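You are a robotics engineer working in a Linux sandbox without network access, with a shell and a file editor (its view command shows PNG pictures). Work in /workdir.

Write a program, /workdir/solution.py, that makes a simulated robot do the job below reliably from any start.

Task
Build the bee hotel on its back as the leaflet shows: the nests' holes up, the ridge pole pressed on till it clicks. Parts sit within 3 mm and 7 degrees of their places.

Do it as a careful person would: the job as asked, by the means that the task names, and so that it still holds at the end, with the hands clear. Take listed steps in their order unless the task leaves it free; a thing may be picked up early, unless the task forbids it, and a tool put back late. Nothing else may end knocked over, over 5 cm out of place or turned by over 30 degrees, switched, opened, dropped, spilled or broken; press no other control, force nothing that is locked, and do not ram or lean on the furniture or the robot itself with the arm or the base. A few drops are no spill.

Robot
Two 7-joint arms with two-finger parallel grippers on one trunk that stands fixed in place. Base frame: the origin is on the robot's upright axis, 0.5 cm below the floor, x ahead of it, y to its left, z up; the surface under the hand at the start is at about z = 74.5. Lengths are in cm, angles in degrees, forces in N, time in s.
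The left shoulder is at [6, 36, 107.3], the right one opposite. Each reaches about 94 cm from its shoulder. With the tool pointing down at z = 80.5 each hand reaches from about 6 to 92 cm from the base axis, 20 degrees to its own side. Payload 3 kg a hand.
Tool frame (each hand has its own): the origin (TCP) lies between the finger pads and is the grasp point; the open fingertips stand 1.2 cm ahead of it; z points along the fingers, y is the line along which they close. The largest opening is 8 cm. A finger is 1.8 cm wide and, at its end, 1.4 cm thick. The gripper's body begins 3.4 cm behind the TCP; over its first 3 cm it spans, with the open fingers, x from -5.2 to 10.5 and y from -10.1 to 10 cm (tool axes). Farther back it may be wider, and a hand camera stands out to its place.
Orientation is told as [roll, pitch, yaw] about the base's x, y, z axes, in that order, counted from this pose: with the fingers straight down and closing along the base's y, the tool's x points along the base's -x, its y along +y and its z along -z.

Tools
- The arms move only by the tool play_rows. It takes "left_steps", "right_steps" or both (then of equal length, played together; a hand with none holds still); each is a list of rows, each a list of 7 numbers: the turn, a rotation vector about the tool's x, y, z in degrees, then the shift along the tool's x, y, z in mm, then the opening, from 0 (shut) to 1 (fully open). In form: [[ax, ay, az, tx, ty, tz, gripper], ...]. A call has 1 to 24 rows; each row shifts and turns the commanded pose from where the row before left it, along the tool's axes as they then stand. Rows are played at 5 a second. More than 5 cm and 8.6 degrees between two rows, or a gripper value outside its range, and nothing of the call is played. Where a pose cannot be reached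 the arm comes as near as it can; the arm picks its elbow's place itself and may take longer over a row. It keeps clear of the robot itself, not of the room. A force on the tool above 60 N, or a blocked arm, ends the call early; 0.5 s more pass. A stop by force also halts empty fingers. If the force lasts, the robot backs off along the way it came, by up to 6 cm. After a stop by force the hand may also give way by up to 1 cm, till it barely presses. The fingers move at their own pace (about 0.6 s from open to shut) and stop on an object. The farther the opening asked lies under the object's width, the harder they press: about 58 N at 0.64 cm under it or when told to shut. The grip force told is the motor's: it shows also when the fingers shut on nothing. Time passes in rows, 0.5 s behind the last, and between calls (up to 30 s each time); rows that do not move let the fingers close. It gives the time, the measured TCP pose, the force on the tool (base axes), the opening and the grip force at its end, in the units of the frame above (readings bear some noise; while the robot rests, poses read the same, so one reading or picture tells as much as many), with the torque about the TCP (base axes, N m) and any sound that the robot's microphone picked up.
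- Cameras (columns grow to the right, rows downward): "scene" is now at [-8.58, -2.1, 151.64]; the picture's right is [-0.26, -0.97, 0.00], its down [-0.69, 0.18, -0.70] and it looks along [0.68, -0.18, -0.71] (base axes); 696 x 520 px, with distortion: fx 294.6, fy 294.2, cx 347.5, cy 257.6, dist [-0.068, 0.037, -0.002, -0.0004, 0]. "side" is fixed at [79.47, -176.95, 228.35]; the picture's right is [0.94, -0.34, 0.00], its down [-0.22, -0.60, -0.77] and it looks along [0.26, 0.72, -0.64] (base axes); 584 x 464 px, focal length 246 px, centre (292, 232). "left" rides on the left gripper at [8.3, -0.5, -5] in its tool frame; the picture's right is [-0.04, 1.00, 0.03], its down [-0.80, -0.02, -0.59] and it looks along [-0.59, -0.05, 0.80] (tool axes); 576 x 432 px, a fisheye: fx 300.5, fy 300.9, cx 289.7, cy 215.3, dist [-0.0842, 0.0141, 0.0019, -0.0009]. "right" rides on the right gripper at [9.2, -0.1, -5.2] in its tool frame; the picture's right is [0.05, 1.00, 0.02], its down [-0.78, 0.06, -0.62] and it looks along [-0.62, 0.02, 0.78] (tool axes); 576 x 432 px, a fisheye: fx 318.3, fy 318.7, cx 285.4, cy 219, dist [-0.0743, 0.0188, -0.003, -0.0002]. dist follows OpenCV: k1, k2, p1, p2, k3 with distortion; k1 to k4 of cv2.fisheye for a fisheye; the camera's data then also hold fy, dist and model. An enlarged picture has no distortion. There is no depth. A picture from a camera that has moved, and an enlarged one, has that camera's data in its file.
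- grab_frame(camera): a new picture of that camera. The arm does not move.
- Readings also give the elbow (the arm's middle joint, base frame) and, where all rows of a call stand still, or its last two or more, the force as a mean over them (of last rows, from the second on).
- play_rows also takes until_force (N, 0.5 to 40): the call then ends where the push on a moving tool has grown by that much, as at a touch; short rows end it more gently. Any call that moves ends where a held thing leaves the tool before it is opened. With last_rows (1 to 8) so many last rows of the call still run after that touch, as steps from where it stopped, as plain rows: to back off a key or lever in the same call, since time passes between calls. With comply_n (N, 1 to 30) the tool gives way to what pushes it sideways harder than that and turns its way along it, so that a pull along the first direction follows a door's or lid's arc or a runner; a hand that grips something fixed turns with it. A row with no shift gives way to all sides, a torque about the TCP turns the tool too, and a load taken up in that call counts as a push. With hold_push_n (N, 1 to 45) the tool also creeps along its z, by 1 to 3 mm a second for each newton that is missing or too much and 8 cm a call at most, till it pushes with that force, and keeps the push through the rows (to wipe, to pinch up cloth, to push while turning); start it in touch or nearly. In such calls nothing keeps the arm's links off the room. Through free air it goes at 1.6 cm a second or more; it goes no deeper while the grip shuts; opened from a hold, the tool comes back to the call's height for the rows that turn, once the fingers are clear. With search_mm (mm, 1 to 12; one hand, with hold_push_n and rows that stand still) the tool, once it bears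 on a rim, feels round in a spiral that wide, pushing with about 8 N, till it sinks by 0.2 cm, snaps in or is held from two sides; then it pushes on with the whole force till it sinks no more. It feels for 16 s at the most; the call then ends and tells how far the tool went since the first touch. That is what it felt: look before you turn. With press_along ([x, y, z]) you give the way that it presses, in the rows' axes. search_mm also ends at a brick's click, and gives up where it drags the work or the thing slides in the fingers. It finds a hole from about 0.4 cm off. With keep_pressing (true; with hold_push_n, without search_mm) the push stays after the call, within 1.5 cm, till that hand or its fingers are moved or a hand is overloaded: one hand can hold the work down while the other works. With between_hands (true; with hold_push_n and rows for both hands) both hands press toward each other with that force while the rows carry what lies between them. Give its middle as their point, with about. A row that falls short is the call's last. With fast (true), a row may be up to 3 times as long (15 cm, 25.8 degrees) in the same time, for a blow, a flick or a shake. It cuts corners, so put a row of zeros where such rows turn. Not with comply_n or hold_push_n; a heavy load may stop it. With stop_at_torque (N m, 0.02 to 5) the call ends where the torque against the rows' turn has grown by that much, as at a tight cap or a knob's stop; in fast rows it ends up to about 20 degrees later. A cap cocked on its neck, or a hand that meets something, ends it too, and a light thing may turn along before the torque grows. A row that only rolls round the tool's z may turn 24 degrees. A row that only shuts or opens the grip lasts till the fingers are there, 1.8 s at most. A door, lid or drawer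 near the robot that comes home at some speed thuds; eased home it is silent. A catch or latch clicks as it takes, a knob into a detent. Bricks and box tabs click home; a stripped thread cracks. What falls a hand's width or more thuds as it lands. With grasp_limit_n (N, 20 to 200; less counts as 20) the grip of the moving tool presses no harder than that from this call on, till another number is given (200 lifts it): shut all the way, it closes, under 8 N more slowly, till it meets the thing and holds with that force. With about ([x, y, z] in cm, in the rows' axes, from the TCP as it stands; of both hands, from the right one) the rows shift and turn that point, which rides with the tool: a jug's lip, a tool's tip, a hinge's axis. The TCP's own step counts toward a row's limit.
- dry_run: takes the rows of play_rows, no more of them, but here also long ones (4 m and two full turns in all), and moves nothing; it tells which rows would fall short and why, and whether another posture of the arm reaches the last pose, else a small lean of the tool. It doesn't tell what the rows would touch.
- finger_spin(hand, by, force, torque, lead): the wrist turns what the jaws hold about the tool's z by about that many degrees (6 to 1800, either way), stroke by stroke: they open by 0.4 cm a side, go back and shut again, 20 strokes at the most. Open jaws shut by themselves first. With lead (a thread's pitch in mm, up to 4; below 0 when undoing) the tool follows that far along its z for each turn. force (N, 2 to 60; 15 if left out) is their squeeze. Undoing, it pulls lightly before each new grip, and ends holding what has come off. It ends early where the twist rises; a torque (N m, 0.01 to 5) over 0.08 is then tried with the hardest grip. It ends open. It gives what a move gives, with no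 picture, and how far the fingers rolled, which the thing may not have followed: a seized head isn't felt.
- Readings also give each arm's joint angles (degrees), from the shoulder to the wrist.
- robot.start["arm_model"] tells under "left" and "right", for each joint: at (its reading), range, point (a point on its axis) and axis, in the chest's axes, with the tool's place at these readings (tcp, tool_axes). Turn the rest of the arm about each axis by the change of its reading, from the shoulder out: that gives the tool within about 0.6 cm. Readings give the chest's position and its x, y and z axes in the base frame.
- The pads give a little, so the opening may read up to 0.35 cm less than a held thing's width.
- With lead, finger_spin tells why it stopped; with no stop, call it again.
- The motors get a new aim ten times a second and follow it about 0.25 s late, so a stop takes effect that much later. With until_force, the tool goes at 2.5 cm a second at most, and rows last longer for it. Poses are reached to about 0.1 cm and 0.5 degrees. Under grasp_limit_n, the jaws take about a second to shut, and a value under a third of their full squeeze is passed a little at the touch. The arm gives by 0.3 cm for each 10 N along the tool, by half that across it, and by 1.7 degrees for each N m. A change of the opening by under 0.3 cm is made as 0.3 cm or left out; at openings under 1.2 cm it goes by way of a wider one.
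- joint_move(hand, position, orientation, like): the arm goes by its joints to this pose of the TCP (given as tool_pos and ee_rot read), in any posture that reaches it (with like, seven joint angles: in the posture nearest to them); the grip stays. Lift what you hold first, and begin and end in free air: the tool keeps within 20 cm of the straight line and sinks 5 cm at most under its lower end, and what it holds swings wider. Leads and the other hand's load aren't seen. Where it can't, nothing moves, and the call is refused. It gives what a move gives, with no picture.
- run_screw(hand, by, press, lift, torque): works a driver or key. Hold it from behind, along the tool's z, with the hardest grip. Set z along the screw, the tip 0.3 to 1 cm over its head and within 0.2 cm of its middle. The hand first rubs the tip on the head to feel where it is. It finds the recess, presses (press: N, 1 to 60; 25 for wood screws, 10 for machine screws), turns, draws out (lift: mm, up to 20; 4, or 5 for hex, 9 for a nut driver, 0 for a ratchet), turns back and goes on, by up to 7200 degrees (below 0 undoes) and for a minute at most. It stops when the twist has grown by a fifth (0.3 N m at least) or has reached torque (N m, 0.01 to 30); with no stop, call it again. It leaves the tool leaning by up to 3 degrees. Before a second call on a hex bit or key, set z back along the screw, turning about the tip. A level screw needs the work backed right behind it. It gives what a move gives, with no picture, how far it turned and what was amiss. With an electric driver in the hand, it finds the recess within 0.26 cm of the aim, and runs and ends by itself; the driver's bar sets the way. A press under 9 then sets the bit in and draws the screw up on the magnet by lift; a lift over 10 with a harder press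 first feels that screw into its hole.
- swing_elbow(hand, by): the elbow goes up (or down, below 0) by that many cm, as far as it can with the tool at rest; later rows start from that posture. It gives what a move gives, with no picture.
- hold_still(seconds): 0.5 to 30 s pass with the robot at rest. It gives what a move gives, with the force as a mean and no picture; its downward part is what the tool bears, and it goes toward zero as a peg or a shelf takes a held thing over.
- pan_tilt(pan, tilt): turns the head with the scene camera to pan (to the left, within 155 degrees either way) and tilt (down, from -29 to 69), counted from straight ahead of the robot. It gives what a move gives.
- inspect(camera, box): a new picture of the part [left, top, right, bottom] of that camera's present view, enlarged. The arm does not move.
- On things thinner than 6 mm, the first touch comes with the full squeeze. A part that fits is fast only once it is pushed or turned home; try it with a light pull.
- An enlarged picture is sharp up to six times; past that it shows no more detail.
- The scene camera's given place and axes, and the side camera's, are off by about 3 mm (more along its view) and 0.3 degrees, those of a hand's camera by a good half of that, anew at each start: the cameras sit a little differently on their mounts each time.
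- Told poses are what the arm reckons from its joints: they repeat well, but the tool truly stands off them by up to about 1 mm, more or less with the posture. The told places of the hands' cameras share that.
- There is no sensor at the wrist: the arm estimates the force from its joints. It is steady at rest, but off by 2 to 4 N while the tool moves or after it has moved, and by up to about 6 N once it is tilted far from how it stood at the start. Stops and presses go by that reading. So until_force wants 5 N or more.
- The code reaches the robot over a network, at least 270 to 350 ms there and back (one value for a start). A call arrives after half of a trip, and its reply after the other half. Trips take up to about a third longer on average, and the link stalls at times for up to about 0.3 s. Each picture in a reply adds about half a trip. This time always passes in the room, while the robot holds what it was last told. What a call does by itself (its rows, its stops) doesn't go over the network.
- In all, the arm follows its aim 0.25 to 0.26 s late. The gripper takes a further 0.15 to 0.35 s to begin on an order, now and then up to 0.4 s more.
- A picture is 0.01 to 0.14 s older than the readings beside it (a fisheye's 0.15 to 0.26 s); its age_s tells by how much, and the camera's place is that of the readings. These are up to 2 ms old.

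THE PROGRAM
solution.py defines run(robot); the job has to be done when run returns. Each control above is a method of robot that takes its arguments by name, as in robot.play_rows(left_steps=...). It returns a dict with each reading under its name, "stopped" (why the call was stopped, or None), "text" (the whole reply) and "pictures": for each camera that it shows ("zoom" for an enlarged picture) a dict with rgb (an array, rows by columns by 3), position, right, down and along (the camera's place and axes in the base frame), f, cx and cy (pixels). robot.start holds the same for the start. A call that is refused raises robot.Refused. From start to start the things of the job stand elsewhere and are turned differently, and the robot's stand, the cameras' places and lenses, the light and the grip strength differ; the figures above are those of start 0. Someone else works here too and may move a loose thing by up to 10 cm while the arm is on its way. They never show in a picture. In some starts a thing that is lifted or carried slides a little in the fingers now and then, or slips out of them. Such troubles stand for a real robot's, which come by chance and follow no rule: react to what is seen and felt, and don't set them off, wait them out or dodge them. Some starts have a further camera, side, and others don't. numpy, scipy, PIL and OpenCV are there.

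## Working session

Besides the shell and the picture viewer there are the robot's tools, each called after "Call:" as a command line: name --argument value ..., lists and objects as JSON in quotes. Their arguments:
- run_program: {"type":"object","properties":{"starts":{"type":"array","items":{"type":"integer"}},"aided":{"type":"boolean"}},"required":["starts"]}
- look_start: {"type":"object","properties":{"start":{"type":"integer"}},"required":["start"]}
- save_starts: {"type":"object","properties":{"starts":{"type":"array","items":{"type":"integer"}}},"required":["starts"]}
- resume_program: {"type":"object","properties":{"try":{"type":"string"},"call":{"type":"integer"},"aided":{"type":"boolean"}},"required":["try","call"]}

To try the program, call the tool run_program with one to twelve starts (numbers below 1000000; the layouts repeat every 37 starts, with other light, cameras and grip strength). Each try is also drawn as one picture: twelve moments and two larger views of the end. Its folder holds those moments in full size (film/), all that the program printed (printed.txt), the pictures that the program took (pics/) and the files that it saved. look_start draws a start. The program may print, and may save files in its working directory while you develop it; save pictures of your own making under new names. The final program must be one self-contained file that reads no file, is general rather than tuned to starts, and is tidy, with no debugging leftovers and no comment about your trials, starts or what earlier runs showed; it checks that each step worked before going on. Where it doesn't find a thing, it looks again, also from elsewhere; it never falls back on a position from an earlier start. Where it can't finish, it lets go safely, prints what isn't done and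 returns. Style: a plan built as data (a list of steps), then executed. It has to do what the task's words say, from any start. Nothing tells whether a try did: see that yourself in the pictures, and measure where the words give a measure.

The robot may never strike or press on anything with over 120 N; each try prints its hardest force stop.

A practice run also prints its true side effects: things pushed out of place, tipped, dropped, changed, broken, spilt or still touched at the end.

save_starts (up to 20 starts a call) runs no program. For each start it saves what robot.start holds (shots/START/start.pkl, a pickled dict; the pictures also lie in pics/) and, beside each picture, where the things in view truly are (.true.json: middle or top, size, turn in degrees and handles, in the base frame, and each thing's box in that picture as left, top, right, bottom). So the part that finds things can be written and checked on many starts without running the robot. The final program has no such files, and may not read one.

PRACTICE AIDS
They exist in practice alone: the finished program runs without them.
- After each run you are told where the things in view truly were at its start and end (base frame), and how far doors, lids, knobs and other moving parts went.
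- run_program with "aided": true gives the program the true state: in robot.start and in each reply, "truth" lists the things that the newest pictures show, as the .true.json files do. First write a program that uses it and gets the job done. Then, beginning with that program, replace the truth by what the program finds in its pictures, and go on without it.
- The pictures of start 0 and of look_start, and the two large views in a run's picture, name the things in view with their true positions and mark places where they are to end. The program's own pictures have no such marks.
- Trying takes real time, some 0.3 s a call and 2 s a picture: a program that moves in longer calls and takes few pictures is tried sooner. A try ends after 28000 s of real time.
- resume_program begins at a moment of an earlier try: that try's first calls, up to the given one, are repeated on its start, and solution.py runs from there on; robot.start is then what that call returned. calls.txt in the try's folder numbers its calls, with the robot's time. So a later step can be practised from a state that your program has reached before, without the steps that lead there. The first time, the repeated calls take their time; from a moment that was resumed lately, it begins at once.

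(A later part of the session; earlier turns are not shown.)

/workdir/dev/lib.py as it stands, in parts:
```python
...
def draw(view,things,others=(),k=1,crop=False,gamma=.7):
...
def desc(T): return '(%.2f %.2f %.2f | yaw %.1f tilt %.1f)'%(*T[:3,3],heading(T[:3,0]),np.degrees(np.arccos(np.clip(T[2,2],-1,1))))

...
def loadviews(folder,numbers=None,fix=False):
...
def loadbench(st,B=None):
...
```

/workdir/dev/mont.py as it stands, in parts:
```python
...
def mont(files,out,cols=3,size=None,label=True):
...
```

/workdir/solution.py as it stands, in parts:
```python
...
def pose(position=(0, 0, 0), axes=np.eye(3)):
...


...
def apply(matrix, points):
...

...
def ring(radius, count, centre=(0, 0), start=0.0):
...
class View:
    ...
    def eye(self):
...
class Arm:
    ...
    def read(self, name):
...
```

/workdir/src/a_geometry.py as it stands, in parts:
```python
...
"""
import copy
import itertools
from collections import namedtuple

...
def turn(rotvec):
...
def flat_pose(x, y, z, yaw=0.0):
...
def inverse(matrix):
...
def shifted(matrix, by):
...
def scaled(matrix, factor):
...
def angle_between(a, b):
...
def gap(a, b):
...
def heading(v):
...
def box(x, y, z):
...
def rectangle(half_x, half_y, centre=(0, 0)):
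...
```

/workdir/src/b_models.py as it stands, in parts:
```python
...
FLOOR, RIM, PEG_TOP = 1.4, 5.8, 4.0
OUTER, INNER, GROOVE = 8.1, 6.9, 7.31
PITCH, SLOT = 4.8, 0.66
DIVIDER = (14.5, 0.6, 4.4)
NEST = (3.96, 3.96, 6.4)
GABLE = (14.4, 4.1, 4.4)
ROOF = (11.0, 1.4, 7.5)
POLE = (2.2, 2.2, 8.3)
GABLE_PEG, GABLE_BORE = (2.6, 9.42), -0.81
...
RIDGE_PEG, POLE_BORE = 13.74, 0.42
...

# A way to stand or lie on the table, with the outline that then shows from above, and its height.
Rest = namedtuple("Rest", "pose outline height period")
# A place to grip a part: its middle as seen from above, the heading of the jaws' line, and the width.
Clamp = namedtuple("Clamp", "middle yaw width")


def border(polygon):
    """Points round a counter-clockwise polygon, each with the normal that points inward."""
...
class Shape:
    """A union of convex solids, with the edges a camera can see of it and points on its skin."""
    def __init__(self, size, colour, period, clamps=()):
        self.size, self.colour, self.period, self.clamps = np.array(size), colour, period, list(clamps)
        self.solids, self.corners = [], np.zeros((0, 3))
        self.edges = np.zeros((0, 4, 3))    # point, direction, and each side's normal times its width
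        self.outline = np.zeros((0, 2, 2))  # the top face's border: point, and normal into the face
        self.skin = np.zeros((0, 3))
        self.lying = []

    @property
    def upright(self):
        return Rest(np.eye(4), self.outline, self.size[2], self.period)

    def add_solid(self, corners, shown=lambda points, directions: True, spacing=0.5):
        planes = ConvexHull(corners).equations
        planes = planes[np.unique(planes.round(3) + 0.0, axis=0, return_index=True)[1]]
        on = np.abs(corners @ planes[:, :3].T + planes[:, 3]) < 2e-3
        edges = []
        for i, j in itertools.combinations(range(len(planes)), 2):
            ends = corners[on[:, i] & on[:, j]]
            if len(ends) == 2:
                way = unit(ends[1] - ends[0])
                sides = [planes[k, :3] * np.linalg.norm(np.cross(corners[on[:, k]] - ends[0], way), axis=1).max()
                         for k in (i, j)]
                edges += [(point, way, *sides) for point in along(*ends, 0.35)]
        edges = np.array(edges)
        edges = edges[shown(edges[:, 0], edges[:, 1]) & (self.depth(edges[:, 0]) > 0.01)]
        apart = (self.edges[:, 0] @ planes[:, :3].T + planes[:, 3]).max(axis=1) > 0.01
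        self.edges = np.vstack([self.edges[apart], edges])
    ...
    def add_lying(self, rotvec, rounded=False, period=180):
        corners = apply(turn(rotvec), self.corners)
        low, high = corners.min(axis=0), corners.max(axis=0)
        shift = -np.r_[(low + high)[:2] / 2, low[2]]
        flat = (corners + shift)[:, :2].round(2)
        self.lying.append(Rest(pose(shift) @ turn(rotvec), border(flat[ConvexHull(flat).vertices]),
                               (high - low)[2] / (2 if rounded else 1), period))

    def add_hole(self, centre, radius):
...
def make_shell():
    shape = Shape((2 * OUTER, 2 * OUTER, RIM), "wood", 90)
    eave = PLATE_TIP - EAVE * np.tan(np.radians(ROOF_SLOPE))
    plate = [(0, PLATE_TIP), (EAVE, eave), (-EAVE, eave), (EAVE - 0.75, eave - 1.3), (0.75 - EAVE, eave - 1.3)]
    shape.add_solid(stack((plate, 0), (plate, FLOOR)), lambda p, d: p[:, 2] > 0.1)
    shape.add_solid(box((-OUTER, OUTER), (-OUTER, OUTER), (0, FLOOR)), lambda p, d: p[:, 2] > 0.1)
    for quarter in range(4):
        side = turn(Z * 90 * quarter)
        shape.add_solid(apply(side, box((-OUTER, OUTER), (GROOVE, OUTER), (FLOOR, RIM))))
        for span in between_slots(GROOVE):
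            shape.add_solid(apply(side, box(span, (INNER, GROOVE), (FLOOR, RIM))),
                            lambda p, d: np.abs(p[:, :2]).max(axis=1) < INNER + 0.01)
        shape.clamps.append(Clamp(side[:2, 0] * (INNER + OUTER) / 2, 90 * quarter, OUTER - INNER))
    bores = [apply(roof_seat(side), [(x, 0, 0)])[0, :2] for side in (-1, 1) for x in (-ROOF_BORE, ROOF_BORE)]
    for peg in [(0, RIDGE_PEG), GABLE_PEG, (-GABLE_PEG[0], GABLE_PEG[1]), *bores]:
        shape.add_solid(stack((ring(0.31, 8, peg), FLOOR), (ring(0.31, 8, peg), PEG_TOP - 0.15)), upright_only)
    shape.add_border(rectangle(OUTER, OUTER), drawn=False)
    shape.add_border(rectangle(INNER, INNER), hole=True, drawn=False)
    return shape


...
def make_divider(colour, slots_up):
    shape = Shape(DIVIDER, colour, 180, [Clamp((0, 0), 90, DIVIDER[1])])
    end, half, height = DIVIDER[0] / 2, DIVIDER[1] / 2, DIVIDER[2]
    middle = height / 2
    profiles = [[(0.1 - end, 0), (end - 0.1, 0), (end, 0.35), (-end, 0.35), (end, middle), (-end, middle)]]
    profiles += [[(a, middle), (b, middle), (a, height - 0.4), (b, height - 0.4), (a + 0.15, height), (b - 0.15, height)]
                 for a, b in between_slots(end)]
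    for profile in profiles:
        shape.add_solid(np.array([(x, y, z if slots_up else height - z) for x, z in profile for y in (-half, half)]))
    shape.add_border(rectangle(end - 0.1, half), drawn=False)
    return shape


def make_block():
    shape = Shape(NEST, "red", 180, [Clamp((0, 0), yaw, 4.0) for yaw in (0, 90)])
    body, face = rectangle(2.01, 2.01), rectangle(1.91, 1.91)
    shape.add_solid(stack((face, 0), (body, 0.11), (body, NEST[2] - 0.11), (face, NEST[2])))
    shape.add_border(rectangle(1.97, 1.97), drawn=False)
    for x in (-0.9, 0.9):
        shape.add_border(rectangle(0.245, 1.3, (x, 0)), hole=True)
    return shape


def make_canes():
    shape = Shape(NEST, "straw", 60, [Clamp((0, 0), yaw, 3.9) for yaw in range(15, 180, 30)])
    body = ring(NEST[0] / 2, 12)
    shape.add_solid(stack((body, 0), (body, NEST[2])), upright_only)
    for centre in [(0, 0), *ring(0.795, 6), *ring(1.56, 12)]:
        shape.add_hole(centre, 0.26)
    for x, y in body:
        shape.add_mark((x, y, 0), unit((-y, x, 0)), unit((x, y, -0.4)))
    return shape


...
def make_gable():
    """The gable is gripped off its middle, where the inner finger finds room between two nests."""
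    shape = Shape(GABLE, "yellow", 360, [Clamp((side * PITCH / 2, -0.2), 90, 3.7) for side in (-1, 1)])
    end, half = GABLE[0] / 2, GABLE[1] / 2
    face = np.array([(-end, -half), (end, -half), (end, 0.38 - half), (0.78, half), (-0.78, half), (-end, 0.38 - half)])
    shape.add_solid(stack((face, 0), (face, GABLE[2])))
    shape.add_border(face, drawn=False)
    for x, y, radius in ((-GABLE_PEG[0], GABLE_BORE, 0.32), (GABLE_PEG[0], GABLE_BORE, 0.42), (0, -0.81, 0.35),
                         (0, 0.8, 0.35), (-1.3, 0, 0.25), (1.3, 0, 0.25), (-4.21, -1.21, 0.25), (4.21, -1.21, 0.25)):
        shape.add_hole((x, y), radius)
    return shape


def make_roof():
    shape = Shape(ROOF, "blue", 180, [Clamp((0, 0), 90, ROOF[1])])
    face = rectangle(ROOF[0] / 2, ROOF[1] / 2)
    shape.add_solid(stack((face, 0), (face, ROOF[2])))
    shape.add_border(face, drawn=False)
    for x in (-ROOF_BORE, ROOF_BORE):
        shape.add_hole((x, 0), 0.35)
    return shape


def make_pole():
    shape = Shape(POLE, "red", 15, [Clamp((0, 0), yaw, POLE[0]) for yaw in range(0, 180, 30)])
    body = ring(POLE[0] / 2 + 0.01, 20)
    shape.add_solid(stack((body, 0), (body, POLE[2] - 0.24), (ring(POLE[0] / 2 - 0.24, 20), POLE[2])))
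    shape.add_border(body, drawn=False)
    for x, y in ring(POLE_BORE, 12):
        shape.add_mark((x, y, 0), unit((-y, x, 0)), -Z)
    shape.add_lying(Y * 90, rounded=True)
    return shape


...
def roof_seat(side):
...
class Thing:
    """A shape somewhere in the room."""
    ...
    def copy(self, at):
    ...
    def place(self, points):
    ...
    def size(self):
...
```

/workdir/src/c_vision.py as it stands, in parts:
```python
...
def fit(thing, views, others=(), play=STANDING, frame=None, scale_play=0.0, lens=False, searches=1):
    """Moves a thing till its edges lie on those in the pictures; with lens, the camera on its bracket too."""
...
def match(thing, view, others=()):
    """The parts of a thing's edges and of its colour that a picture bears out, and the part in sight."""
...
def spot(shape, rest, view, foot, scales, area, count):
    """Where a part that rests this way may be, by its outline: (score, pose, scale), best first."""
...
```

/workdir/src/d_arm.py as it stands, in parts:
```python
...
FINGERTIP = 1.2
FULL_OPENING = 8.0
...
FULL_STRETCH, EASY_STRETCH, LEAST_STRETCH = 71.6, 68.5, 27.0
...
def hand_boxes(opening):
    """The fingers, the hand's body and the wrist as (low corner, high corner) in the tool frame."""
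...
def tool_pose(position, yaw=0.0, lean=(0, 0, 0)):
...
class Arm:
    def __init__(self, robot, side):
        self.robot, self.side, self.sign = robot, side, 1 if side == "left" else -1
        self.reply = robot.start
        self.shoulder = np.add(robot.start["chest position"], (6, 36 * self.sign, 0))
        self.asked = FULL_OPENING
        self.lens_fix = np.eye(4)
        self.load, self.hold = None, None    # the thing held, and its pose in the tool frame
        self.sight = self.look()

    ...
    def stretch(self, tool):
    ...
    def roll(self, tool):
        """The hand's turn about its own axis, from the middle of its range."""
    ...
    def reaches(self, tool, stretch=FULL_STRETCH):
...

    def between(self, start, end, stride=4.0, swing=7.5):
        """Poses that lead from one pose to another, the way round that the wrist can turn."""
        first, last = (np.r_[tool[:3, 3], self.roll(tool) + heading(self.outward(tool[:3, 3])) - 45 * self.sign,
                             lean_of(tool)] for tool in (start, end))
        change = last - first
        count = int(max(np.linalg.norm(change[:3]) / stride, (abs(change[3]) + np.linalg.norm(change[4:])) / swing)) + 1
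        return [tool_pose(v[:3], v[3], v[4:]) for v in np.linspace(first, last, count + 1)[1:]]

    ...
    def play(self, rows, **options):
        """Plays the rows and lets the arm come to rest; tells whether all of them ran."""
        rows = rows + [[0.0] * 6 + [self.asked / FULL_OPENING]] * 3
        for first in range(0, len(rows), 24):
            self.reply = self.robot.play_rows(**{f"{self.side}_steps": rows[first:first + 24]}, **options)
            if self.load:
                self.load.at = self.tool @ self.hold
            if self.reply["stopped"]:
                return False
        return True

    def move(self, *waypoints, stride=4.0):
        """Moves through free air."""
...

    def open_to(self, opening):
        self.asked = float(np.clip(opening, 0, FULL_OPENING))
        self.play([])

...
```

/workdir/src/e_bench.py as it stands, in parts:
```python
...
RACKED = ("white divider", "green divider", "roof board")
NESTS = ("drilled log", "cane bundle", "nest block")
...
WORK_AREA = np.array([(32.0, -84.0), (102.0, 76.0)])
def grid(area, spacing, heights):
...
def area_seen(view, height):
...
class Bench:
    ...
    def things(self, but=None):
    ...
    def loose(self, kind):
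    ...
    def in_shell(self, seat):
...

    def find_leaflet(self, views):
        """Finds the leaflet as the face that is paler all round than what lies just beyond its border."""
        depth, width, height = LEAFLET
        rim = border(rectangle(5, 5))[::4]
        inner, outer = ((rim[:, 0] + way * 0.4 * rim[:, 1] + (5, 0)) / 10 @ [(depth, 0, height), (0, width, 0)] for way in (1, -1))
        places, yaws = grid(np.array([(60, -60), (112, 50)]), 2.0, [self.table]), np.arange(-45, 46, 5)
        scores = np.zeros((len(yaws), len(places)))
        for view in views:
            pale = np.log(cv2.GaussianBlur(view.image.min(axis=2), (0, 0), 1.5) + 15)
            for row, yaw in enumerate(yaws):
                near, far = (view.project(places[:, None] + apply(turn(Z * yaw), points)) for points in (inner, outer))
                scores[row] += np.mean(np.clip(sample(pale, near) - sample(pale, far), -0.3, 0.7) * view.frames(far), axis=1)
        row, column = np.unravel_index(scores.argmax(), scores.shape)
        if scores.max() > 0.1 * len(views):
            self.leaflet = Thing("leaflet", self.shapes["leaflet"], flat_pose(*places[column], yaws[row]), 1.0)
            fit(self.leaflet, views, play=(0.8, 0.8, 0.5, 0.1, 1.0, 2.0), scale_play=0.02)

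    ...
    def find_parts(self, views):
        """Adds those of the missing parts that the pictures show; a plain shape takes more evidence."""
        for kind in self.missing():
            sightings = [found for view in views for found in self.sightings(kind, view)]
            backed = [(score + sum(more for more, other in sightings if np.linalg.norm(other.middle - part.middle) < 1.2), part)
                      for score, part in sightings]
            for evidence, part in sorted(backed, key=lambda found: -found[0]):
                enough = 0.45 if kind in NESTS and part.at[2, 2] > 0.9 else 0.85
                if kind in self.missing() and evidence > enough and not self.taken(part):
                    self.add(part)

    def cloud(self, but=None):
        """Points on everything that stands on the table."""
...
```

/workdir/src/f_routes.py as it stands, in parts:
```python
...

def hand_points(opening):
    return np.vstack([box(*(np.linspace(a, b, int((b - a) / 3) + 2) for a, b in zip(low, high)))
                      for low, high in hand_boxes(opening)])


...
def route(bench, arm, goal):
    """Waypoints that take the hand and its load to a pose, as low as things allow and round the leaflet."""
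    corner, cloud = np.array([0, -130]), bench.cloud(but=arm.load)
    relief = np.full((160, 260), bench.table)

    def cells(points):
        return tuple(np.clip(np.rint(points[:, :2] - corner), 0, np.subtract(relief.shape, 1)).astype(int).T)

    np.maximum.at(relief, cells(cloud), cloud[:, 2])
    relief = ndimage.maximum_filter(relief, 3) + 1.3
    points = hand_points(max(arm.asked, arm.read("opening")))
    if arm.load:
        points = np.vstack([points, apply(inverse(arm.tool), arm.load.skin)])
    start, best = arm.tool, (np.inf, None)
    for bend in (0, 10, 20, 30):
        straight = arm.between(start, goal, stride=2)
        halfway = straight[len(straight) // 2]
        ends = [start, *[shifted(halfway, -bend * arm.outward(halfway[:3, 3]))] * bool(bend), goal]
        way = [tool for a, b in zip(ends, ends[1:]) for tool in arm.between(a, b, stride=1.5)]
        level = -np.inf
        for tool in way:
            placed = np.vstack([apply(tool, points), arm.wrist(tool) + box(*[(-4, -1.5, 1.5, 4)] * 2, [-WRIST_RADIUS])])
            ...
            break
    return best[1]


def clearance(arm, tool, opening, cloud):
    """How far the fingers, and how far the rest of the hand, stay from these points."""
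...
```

View /workdir/pics/m.png

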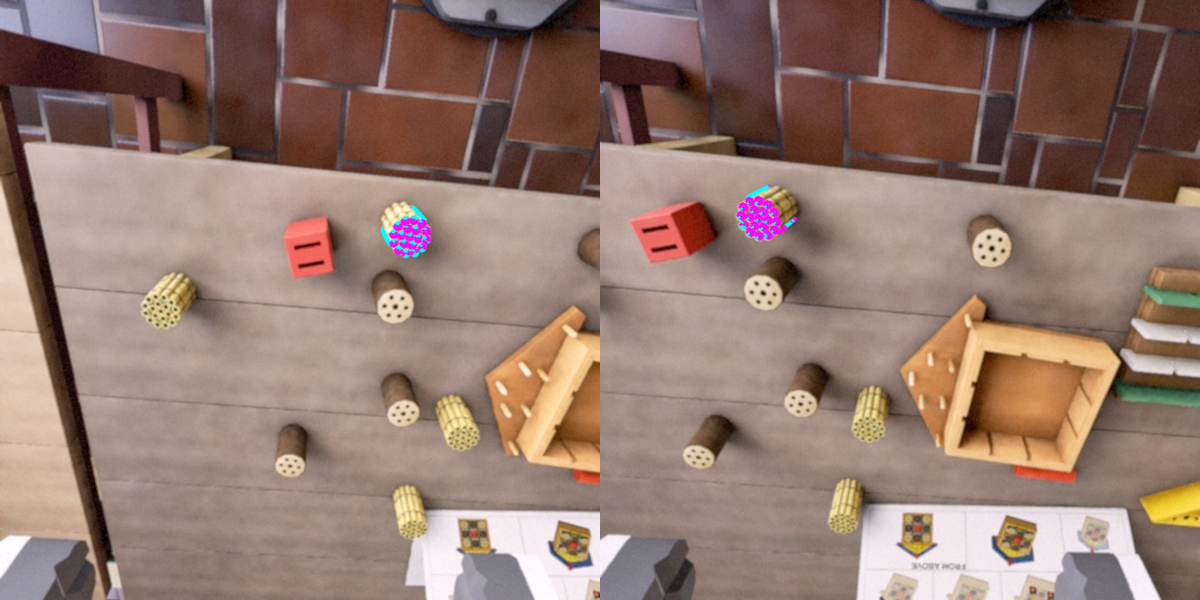

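```bash
cd /workdir/dev && python3 - <<'E'
from lib import *
vs,arms=loadviews('/workdir/runs/010_start76',numbers=[11,14],fix=False)
st,fx=pickle.load(open('/workdir/runs/010_start76/bench.pkl','rb')); B=loadbench(st)
for a in arms: arms[a].lens_fix=fx[a]
ims=[]
for v in vs:
    p=Thing('cane bundle',B.shapes['cane bundle'],flat_pose(50,-26,B.table),B.shell.scale)
    sp=spot(p.shape,p.shape.upright,v,B.table,(p.scale,),area_seen(v,B.table+6.4),7)
    p.at=sp[0][1]; print(desc(p.at),match(p,v,B.things()).edges,v.grain,v.picture['f'],v.image.shape)
    for yaw in range(0,60,10):
        q=p.copy(p.at@turn(Z*yaw)); fit(q,[v],B.things()); print('  ',desc(q.at),round(match(q,v,B.things()).edges,2))
    fit(p,[v],B.things()); ims+= [draw(v,[p],B.things(),k=8,crop=True)]
    for o in B.loose('cane bundle'): print('other',match(o,v,B.things(but=o)))
mont(ims,'/workdir/pics/m.png',2,500)
E
```

```text
(50.08 -26.08 73.37 | yaw 24.2 tilt 0.0) 0.3882978723404255 0.03455622735619545 435.1 (576, 576, 3)
   (50.15 -26.03 73.38 | yaw 24.1 tilt 0.0) 0.38
   (50.04 -26.09 73.37 | yaw 36.9 tilt 0.0) 0.35
   (50.05 -26.10 73.37 | yaw 41.2 tilt 0.0) 0.34
   (50.15 -26.03 73.38 | yaw 54.2 tilt 0.0) 0.37
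   (50.14 -25.99 73.38 | yaw 63.4 tilt 0.0) 0.33
   (50.05 -26.10 73.37 | yaw 72.4 tilt 0.0) 0.34
other Match(edges=np.float64(0.7180851063829787), colour=np.float64(1.0), share=np.float64(1.0))
other Match(edges=np.float64(0.3736842105263158), colour=np.float64(0.9523809523809523), share=np.float64(1.0))
other Match(edges=np.float64(0.5425531914893617), colour=np.float64(0.978448275862069), share=np.float64(1.0))
(50.08 -26.08 73.37 | yaw 24.2 tilt 0.0) 0.3404255319148936 0.039223793514072895 436.0 (576, 576, 3)
   (49.97 -26.00 73.37 | yaw 23.8 tilt 0.0) 0.24
   (50.01 -26.11 73.37 | yaw 35.8 tilt 0.0) 0.29
   (49.92 -26.01 73.37 | yaw 44.2 tilt 0.0) 0.28
   (49.97 -26.01 73.36 | yaw 54.2 tilt 0.0) 0.28
   (50.00 -26.11 73.37 | yaw 66.5 tilt 0.0) 0.24
   (49.94 -26.05 73.37 | yaw 74.2 tilt 0.0) 0.27
other Match(edges=np.float64(0.6170212765957447), colour=np.float64(0.9862385321100917), share=np.float64(1.0))
other Match(edges=np.float64(0.4052631578947368), colour=np.float64(1.0), share=np.float64(1.0))
other Match(edges=0.0, colour=0.0, share=0.0)
```

View /workdir/pics/m.png

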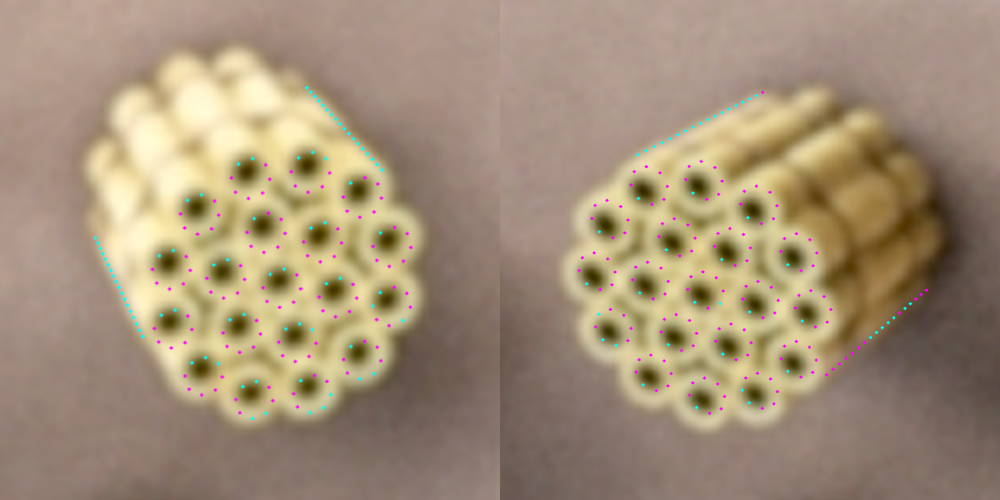

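```bash
cd /workdir && python3 - <<'E'
import re
p='src/b_models.py'; s=open(p).read()
s=s.replace("""ring(1.56, 12)]:
        shape.add_hole(centre, 0.26)""","""ring(1.56, 12)]:
        shape.add_hole(centre, 0.22)""")
s=s.replace('''# A way to stand or lie on the table, with the outline that then shows from above, and its height.
Rest = namedtuple("Rest", "pose outline height period")
# A place to grip a part: its middle as seen from above, the heading of the jaws' line, and the width.
Clamp = namedtuple("Clamp", "middle yaw width")
''','''# A way to stand or lie on the table: the outline that then shows from above, its height, and where to grip.
Rest = namedtuple("Rest", "pose outline height period clamps")
# A place to grip a part: the point between the fingertips, the heading of the jaws' line, and the width.
# A rough one lets the part turn in the jaws, and serves only to fetch it nearer.
Clamp = namedtuple("Clamp", "tips yaw width rough", defaults=[False])
''')
s=s.replace("return Rest(np.eye(4), self.outline, self.size[2], self.period)","return Rest(np.eye(4), self.outline, self.size[2], self.period, self.clamps)")
s=s.replace('''        self.lying.append(Rest(pose(shift) @ turn(rotvec), border(flat[ConvexHull(flat).vertices]),
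                               (high - low)[2] / (2 if rounded else 1), period))
''','''        length, width, height = high - low
        clamps = [Clamp((x * length, 0, max(0.15, height / 2 - 0.9)), 90, width) for x in (0, -0.25, 0.25)]
        self.lying.append(Rest(pose(shift) @ turn(rotvec), border(flat[ConvexHull(flat).vertices]),
                               height / (2 if rounded else 1), period, clamps))
''')
s=s.replace("shape.clamps.append(Clamp(side[:2, 0] * (INNER + OUTER) / 2, 90 * quarter, OUTER - INNER))","shape.clamps.append(Clamp(apply(side, ((INNER + OUTER) / 2, 0, RIM - 2)), 90 * quarter, OUTER - INNER))")
s=s.replace("[Clamp((0, 0), 90, DIVIDER[1])]","[Clamp((0, 0, DIVIDER[2] - 1.9), 90, DIVIDER[1])]")
s=s.replace('''    shape = Shape(NEST, "red", 180, [Clamp((0, 0), yaw, 4.0) for yaw in (0, 90)])
''','''    shape = Shape(NEST, "red", 180, [Clamp(NEST_TIPS, yaw, 4.0) for yaw in (0, 90)])
    shape.clamps += [Clamp(NEST_TIPS, yaw, 5.0, rough=True) for yaw in (20, 70, 110, 160)]
''')
s=s.replace("[Clamp((0, 0), yaw, 3.9) for yaw","[Clamp(NEST_TIPS, yaw, 3.9) for yaw")
s=s.replace('''[Clamp((side * PITCH / 2, -0.2), 90, 3.7) for side in (-1, 1)])
''','''[Clamp((side * PITCH / 2, -0.2, GABLE[2] - 1.2), 90, 3.7) for side in (-1, 1)])
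    shape.clamps += [Clamp((side * 3.2, -0.5, GABLE[2] - 2), 90 - side * skew, 4.2, rough=True)
                     for side in (-1, 1) for skew in (15, 38)]
''')
s=s.replace("[Clamp((0, 0), 90, ROOF[1])]","[Clamp((0, 0, ROOF[2] - 1.9), 90, ROOF[1])]")
s=s.replace("[Clamp((0, 0), yaw, POLE[0]) for yaw","[Clamp((0, 0, POLE[2] - 1.7), yaw, POLE[0]) for yaw")
s=s.replace("GABLE = (14.4, 4.1, 4.4)\n","NEST_TIPS = (0, 0, NEST[2] - 1.8)\nGABLE = (14.4, 4.1, 4.4)\n")
s=s.replace('''    @property
    def skin(self):
        return self.place(self.shape.skin)
''','''    @property
    def skin(self):
        return self.place(self.shape.skin)

    @property
    def stands(self):
        return self.at[2, 2] > 0.9

    @property
    def rest(self):
        return max([self.shape.upright, *self.shape.lying], key=lambda rest: rest.pose[2, :3] @ self.at[2, :3])
''')
open(p,'w').write(s)
E
grep -n "Clamp(" src/b_models.py; python3 - <<'E'
import re
t=open('/workdir/runs/008_start0/calls.txt').read()
print(t[:600])
E
grep -rl dry_run runs/*/solution.py | head -3; grep -h -A3 "dry_run" runs/005_start0/solution.py | head -20;  grep -h "fall short" -r runs/00[3-7]*/printed.txt runs/00[3-7]*/log.txt 2>/dev/null| cut -c1-400 | head -3
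```

```text
86:        clamps = [Clamp((x * length, 0, max(0.15, height / 2 - 0.9)), 90, width) for x in (0, -0.25, 0.25)]
119:        shape.clamps.append(Clamp(apply(side, ((INNER + OUTER) / 2, 0, RIM - 2)), 90 * quarter, OUTER - INNER))
134:    shape = Shape(DIVIDER, colour, 180, [Clamp((0, 0, DIVIDER[2] - 1.9), 90, DIVIDER[1])])
147:    shape = Shape(NEST, "red", 180, [Clamp(NEST_TIPS, yaw, 4.0) for yaw in (0, 90)])
148:    shape.clamps += [Clamp(NEST_TIPS, yaw, 5.0, rough=True) for yaw in (20, 70, 110, 160)]
158:    shape = Shape(NEST, "straw", 60, [Clamp(NEST_TIPS, yaw, 3.9) for yaw in range(15, 180, 30)])
169:    shape = Shape(NEST, "wood", 60, [Clamp(NEST_TIPS, yaw, 3.9) for yaw in range(15, 180, 30)])
182:    shape = Shape(GABLE, "yellow", 360, [Clamp((side * PITCH / 2, -0.2, GABLE[2] - 1.2), 90, 3.7) for side in (-1, 1)])
183:    shape.clamps += [Clamp((side * 3.2, -0.5, GABLE[2] - 2), 90 - side * skew, 4.2, rough=True)
196:    shape = Shape(ROOF, "blue", 180, [Clamp((0, 0, ROOF[2] - 1.9), 90, ROOF[1])])
206:    shape = Shape(POLE, "red", 15, [Clamp((0, 0, POLE[2] - 1.7), yaw, POLE[0]) for yaw in range(0, 180, 30)])
1 0.2 s grab_frame
2 0.7 s grab_frame
3 6.5 s play_rows
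4 9.9 s play_rows
5 12.1 s play_rows
6 12.4 s inspect
7 15.2 s play_rows
8 15.5 s inspect
9 16.0 s grab_frame
10 18.8 s play_rows
11 19.1 s inspect
12 19.6 s grab_frame
13 22.7 s play_rows
14 23.0 s inspect
15 23.5 s grab_frame
16 26.0 s play_rows
17 26.4 s inspect
18 26.9 s grab_frame
19 30.8 s play_rows
20 33.0 s play_rows
21 33.3 s inspect
22 36.1 s play_rows
23 36.4 s inspect
24 37.0 s grab_frame
25 39.8 s play_rows
26 40.1 s inspect
27 40.7 s grab_frame
28 43.7 s play_rows
29 44.0 s inspect
30 44.5 s grab_frame
31 47.1 s play_rows
32
runs/005_start0/solution.py
runs/008_start0/solution.py
    o=robot.dry_run(right_steps=[[0,0,0,-200,0,0,1]]); print(o)
    x.move(h,[62,-14,95],DOWN,0)
    x.move(h,[66,-66,95],DOWN,0)
    x.move(h,[66,-66,78],Rz(90)@DOWN,0)
{'stopped': None, 'text': 'right hand would fall short: row 1 (row 1: the arm is stretched; short by 7.7 cm and 0.0 degrees; no clear posture reaches the last pose from here)', 'right hand would fall short': 'row 1 (row 1: the arm is stretched; short by 7.7 cm and 0.0 degrees; no clear posture reaches the last pose from here)', 'pictures': {}}
```

```bash
cd /workdir && cat > src/g_planner.py <<'E'
# ---------------------------------------------------------------------------- the plan

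# A part's seat is in the shell's frame.  It meets its guide at the height "entry", and till then
# it comes down "aside" further out, clear of its neighbours.  It may be turned by "period".
Step = namedtuple("Step", "kind seat period entry aside clicks", defaults=[RIM, 0.0, False])
ANY_WAY = 15

PLAN = [
    *(Step("white divider", flat_pose(0, side * PITCH / 2, FLOOR), 180) for side in (1, -1)),
    *(Step("green divider", flat_pose(side * PITCH / 2, 0, FLOOR, 90), 180) for side in (1, -1)),
    Step("nest block", flat_pose(0, 0, FLOOR), 180),
    *(Step("cane bundle", flat_pose(x, y, FLOOR), ANY_WAY) for x, y in ring(PITCH, 4)),
    *(Step("drilled log", flat_pose(x, y, FLOOR), ANY_WAY) for x, y in rectangle(PITCH, PITCH)),
    Step("gable block", flat_pose(0, GABLE_PEG[1] - GABLE_BORE, FLOOR), 360, PEG_TOP, 0.3),
    *(Step("roof board", roof_seat(side), 180, PEG_TOP, 0.3) for side in (1, -1)),
    Step("ridge pole", flat_pose(0, RIDGE_PEG, FLOOR), ANY_WAY, PEG_TOP, 0.5, clicks=True),
]

# A hold is the part's pose in the tool frame.
Grip = namedtuple("Grip", "cost arm hold clamp")
# One carry of a part: to its "seat", where it is let go so far "short" of the floor, to the other
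# "hand", which takes it "next", or to a better place on the "table".
Hop = namedtuple("Hop", "cost grip to goal short next", defaults=[0.0, None])

PICK_GAP, RELEASE_GAP = 1.4, 0.8
PITCHES = (0, 12, -12, 24, -24, 33, -33, 41, -41)
MIDDLE = np.array([54.0, 0.0])


def cheapest(options):
    return min((option for option in options if option and np.isfinite(option.cost)), key=lambda option: option.cost, default=None)


class Planner:
    """Works out how to get one part from where it is toward its seat."""

    def __init__(self, bench, arms, part):
        self.bench, self.arms, self.part = bench, arms, part
        self.cloud, self.known = bench.cloud(but=part), {}

    def strain(self, arm, tool, opening):
        """How awkward a pose of the hand is; infinite if it is out of reach or there is no room."""
        key = arm.side, (tool.round(2) + 0.0).tobytes(), opening
        if key not in self.known:
            self.known[key] = np.inf
            if arm.reaches(tool):
                fingers, body = clearance(arm, tool, opening, self.cloud)
                body = min(body, apply(tool, BODY_CORNERS)[:, 2].min() - self.bench.table)
                if fingers > 0.08 and body > 0.3:
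                    self.known[key] = (max(0, arm.stretch(tool) - EASY_STRETCH) + max(0, abs(arm.roll(tool)) - 90) / 60
                                       + 6 * max(0, 0.45 - fingers) + max(0, 1.5 - body) + arm.bad_luck(tool))
        return self.known[key]

    def strain_at(self, grip, at, clear_by):
        return self.strain(grip.arm, at @ inverse(grip.hold), min(FULL_OPENING, grip.clamp.width * self.part.scale + clear_by))

    def grips(self, at, arms=None):
        """The grips by which the part can be taken from this pose."""
        part, found = self.part.copy(at), []
        level = at @ inverse(scaled(part.rest.pose, part.scale))
        for clamp, flip, pitch in itertools.product(part.rest.clamps, (-90, 90), PITCHES):
            tips = np.multiply(clamp.tips, part.scale)
            lowest = FINGERTIP * np.cos(np.radians(pitch)) + 0.9 * abs(np.sin(np.radians(pitch)))
            height = max(tips[2] + FINGERTIP - 0.012 * abs(pitch), lowest + 0.15)
            tool = level @ tool_pose((*tips[:2], height), clamp.yaw + flip) @ turn(Y * pitch)
            for arm in arms or self.arms:
                grip = Grip(0.0, arm, inverse(tool) @ at, clamp)
                cost = self.strain_at(grip, at, PICK_GAP) + abs(pitch) / 15 + 4 * clamp.rough
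                if np.isfinite(cost) and clearance(arm, tool, FULL_OPENING, part.skin)[1] > 0.15:
                    found.append(grip._replace(cost=cost))
        return found

    def to_seat(self, grips, step):
        hops = []
        for yaw, short in itertools.product(range(0, 360, step.period), np.arange(0, 1.8, 0.35)):
            seat = step.seat @ turn(Z * yaw)
            at = self.bench.in_shell(shifted(seat, Z * short))
            hops += [Hop(grip.cost + self.strain_at(grip, at, RELEASE_GAP) + 1.5 * short, grip, "seat", seat, short)
                     for grip in grips if not grip.clamp.rough and grip.hold[2, 2] < -0.7]
        return cheapest(hops)

    def to_hand(self, grips, step):
        """A lying part is turned upright in the air, where the other hand takes it from above."""
        hops = []
        for grip in sorted(grips, key=lambda grip: grip.cost):
            way = inverse(grip.hold)[:3, 2]
            at = flat_pose(*MIDDLE - (6, 0), self.bench.table + 23, -60 * grip.arm.sign - heading(way))
            if -0.45 < way[2] < 0.25 and len(hops) < 3 and np.isfinite(self.strain_at(grip, at, PICK_GAP)):
                giver = apply(at @ inverse(grip.hold), hand_points(grip.clamp.width + PICK_GAP, spacing=0.6))
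                takes = []
                for take in self.grips(at, [arm for arm in self.arms if arm is not grip.arm]):
                    room = min(clearance(take.arm, at @ inverse(take.hold), take.clamp.width + PICK_GAP, giver))
                    takes += [take._replace(cost=take.cost + 2 * max(0, 2 - room))] * bool(room > 0.4)
                onward = self.to_seat(takes, step)
                take = onward.grip if onward else cheapest(takes)
                if take:
                    hops.append(Hop(grip.cost + (onward.cost if onward else take.cost + 8), grip, "hand", at, next=take))
        return cheapest(hops)

    def free_spots(self, count=14):
        radius = np.linalg.norm((self.part.skin - self.part.middle)[:, :2], axis=1).max()
        spots = grid(WORK_AREA, 2.0, [0])[:, :2]
        room = cKDTree(self.cloud[:, :2]).query(spots)[0] - radius
        costs = np.linalg.norm(spots - MIDDLE, axis=1) - 4 * np.minimum(room, 7)
        costs[(room < 2) | ~self.bench.on_table(spots, radius)] = np.inf
        while np.isfinite(costs.min()) and count:
            yield spots[costs.argmin()]
            costs[np.linalg.norm(spots - spots[costs.argmin()], axis=1) < 6] = np.inf
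            count -= 1

    def to_table(self, grips, onward):
        """A free place from which the hop that onward(grips) gives is possible."""
        for x, y in self.free_spots():
            hops = []
            for yaw in range(0, 360, 20):
                at = flat_pose(x, y, self.bench.table, yaw) @ scaled(self.part.rest.pose, self.part.scale)
                hop = cheapest(Hop(grip.cost + self.strain_at(grip, at, PICK_GAP), grip, "table", at) for grip in grips)
                then = hop and onward(self.grips(at))
                if then:
                    hops.append(hop._replace(cost=hop.cost + then.cost + 5 + angle_between(at, self.part.at) / 200))
            if hops:
                return cheapest(hops)
        return None

    def next_hop(self, step):
        part, held = self.part, [arm.grip for arm in self.arms if arm.load is self.part]
        grips = held or self.grips(part.at)
        onward = functools.partial(self.to_seat if part.stands else self.to_hand, step=step)
        hop = onward(grips)
        if (not hop or hop.cost > 8 and not held) and not (part.stands and part.kind in RACKED):
            hop = cheapest([hop, self.to_table(grips, onward)])
        return hop


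E
python3 - <<'E'
p='/workdir/src/a_geometry.py'; s=open(p).read()
s=s.replace("import copy\n","import copy\nimport functools\n"); open(p,'w').write(s)
p='/workdir/src/f_routes.py'; s=open(p).read()
s=s.replace('''def hand_points(opening):
    return np.vstack([box(*(np.linspace(a, b, int((b - a) / 3) + 2) for a, b in zip(low, high)))
                      for low, high in hand_boxes(opening)])
''','''def hand_points(opening, spacing=3.0):
    return np.vstack([box(*(np.linspace(a, b, int((b - a) / spacing) + 2) for a, b in zip(low, high)))
                      for low, high in hand_boxes(opening)])


BODY_CORNERS = np.vstack([box(*corners.T) for corners in hand_boxes(0)[6:]])
''')
s=s.replace("        level = -np.inf\n","        level = -np.inf\n")
open(p,'w').write(s)
p='/workdir/src/e_bench.py'; s=open(p).read()
s=s.replace('''    def find_leaflet(self, views):''','''    def on_table(self, points, margin):
        sides = ConvexHull(self.footprints).equations
        return (points @ sides[:, :2].T + sides[:, 2]).max(axis=-1) < -margin

    def find_leaflet(self, views):''')
s=s.replace("kind in NESTS and part.at[2, 2] > 0.9","kind in NESTS and part.stands")
open(p,'w').write(s)
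p='/workdir/src/d_arm.py'; s=open(p).read()
s=s.replace('''        self.load, self.hold = None, None    # the thing held, and its pose in the tool frame
''','''        self.load, self.grip = None, None    # the thing held, and how
        self.gauged = False
        self.mishaps = []                    # poses that did not work out
''')
s=s.replace("self.load.at = self.tool @ self.hold","self.load.at = self.tool @ self.grip.hold")
s=s.replace('''    def between(self, start''','''    def bad_luck(self, tool):
        return sum(3.0 for other in self.mishaps if gap(tool, other) < 3 and angle_between(tool, other) < 20)

    def between(self, start''')
s=s.replace('''    def open_to(self, opening):''','''    def settle(self, goal):
        """Moves a short way, and makes up for the play in the joints."""
        for _ in range(4):
            if gap(self.tool, goal) > 0.035 or angle_between(self.tool, goal) > 0.2:
                self.move(goal, stride=1.0)

    def feel(self, goal, force=8.0, stride=0.5):
        """Moves till the tool meets something; tells whether it got there untouched."""
        return self.play(self.rows([goal], stride=stride), until_force=force)

    def rise(self, by):
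        self.move(shifted(self.tool, Z * by), stride=0.8)

    def push_down(self, force, **options):
        """Bears down with this force; tells whether something clicked."""
        still = [[0.0] * 6 + [self.asked / FULL_OPENING]] * 5
        self.play(still, hold_push_n=force, press_along=(-self.tool[2, :3]).tolist(), **options)

    def can_go(self, *waypoints):
        """Whether the robot itself finds these poses within reach."""
        rows = self.rows(waypoints, stride=25, swing=45)
        return len(rows) > 24 or "fall short" not in self.robot.dry_run(**{f"{self.side}_steps": rows})["text"]

    def open_to(self, opening):''')
open(p,'w').write(s)
E
git mv 2>/dev/null; mv src/h_builder.py src/h_scout.py; grep -h -o "sound[^,]*" -r runs/*/printed.txt runs/*/log.txt | head -3
```

```text
(no output)
```

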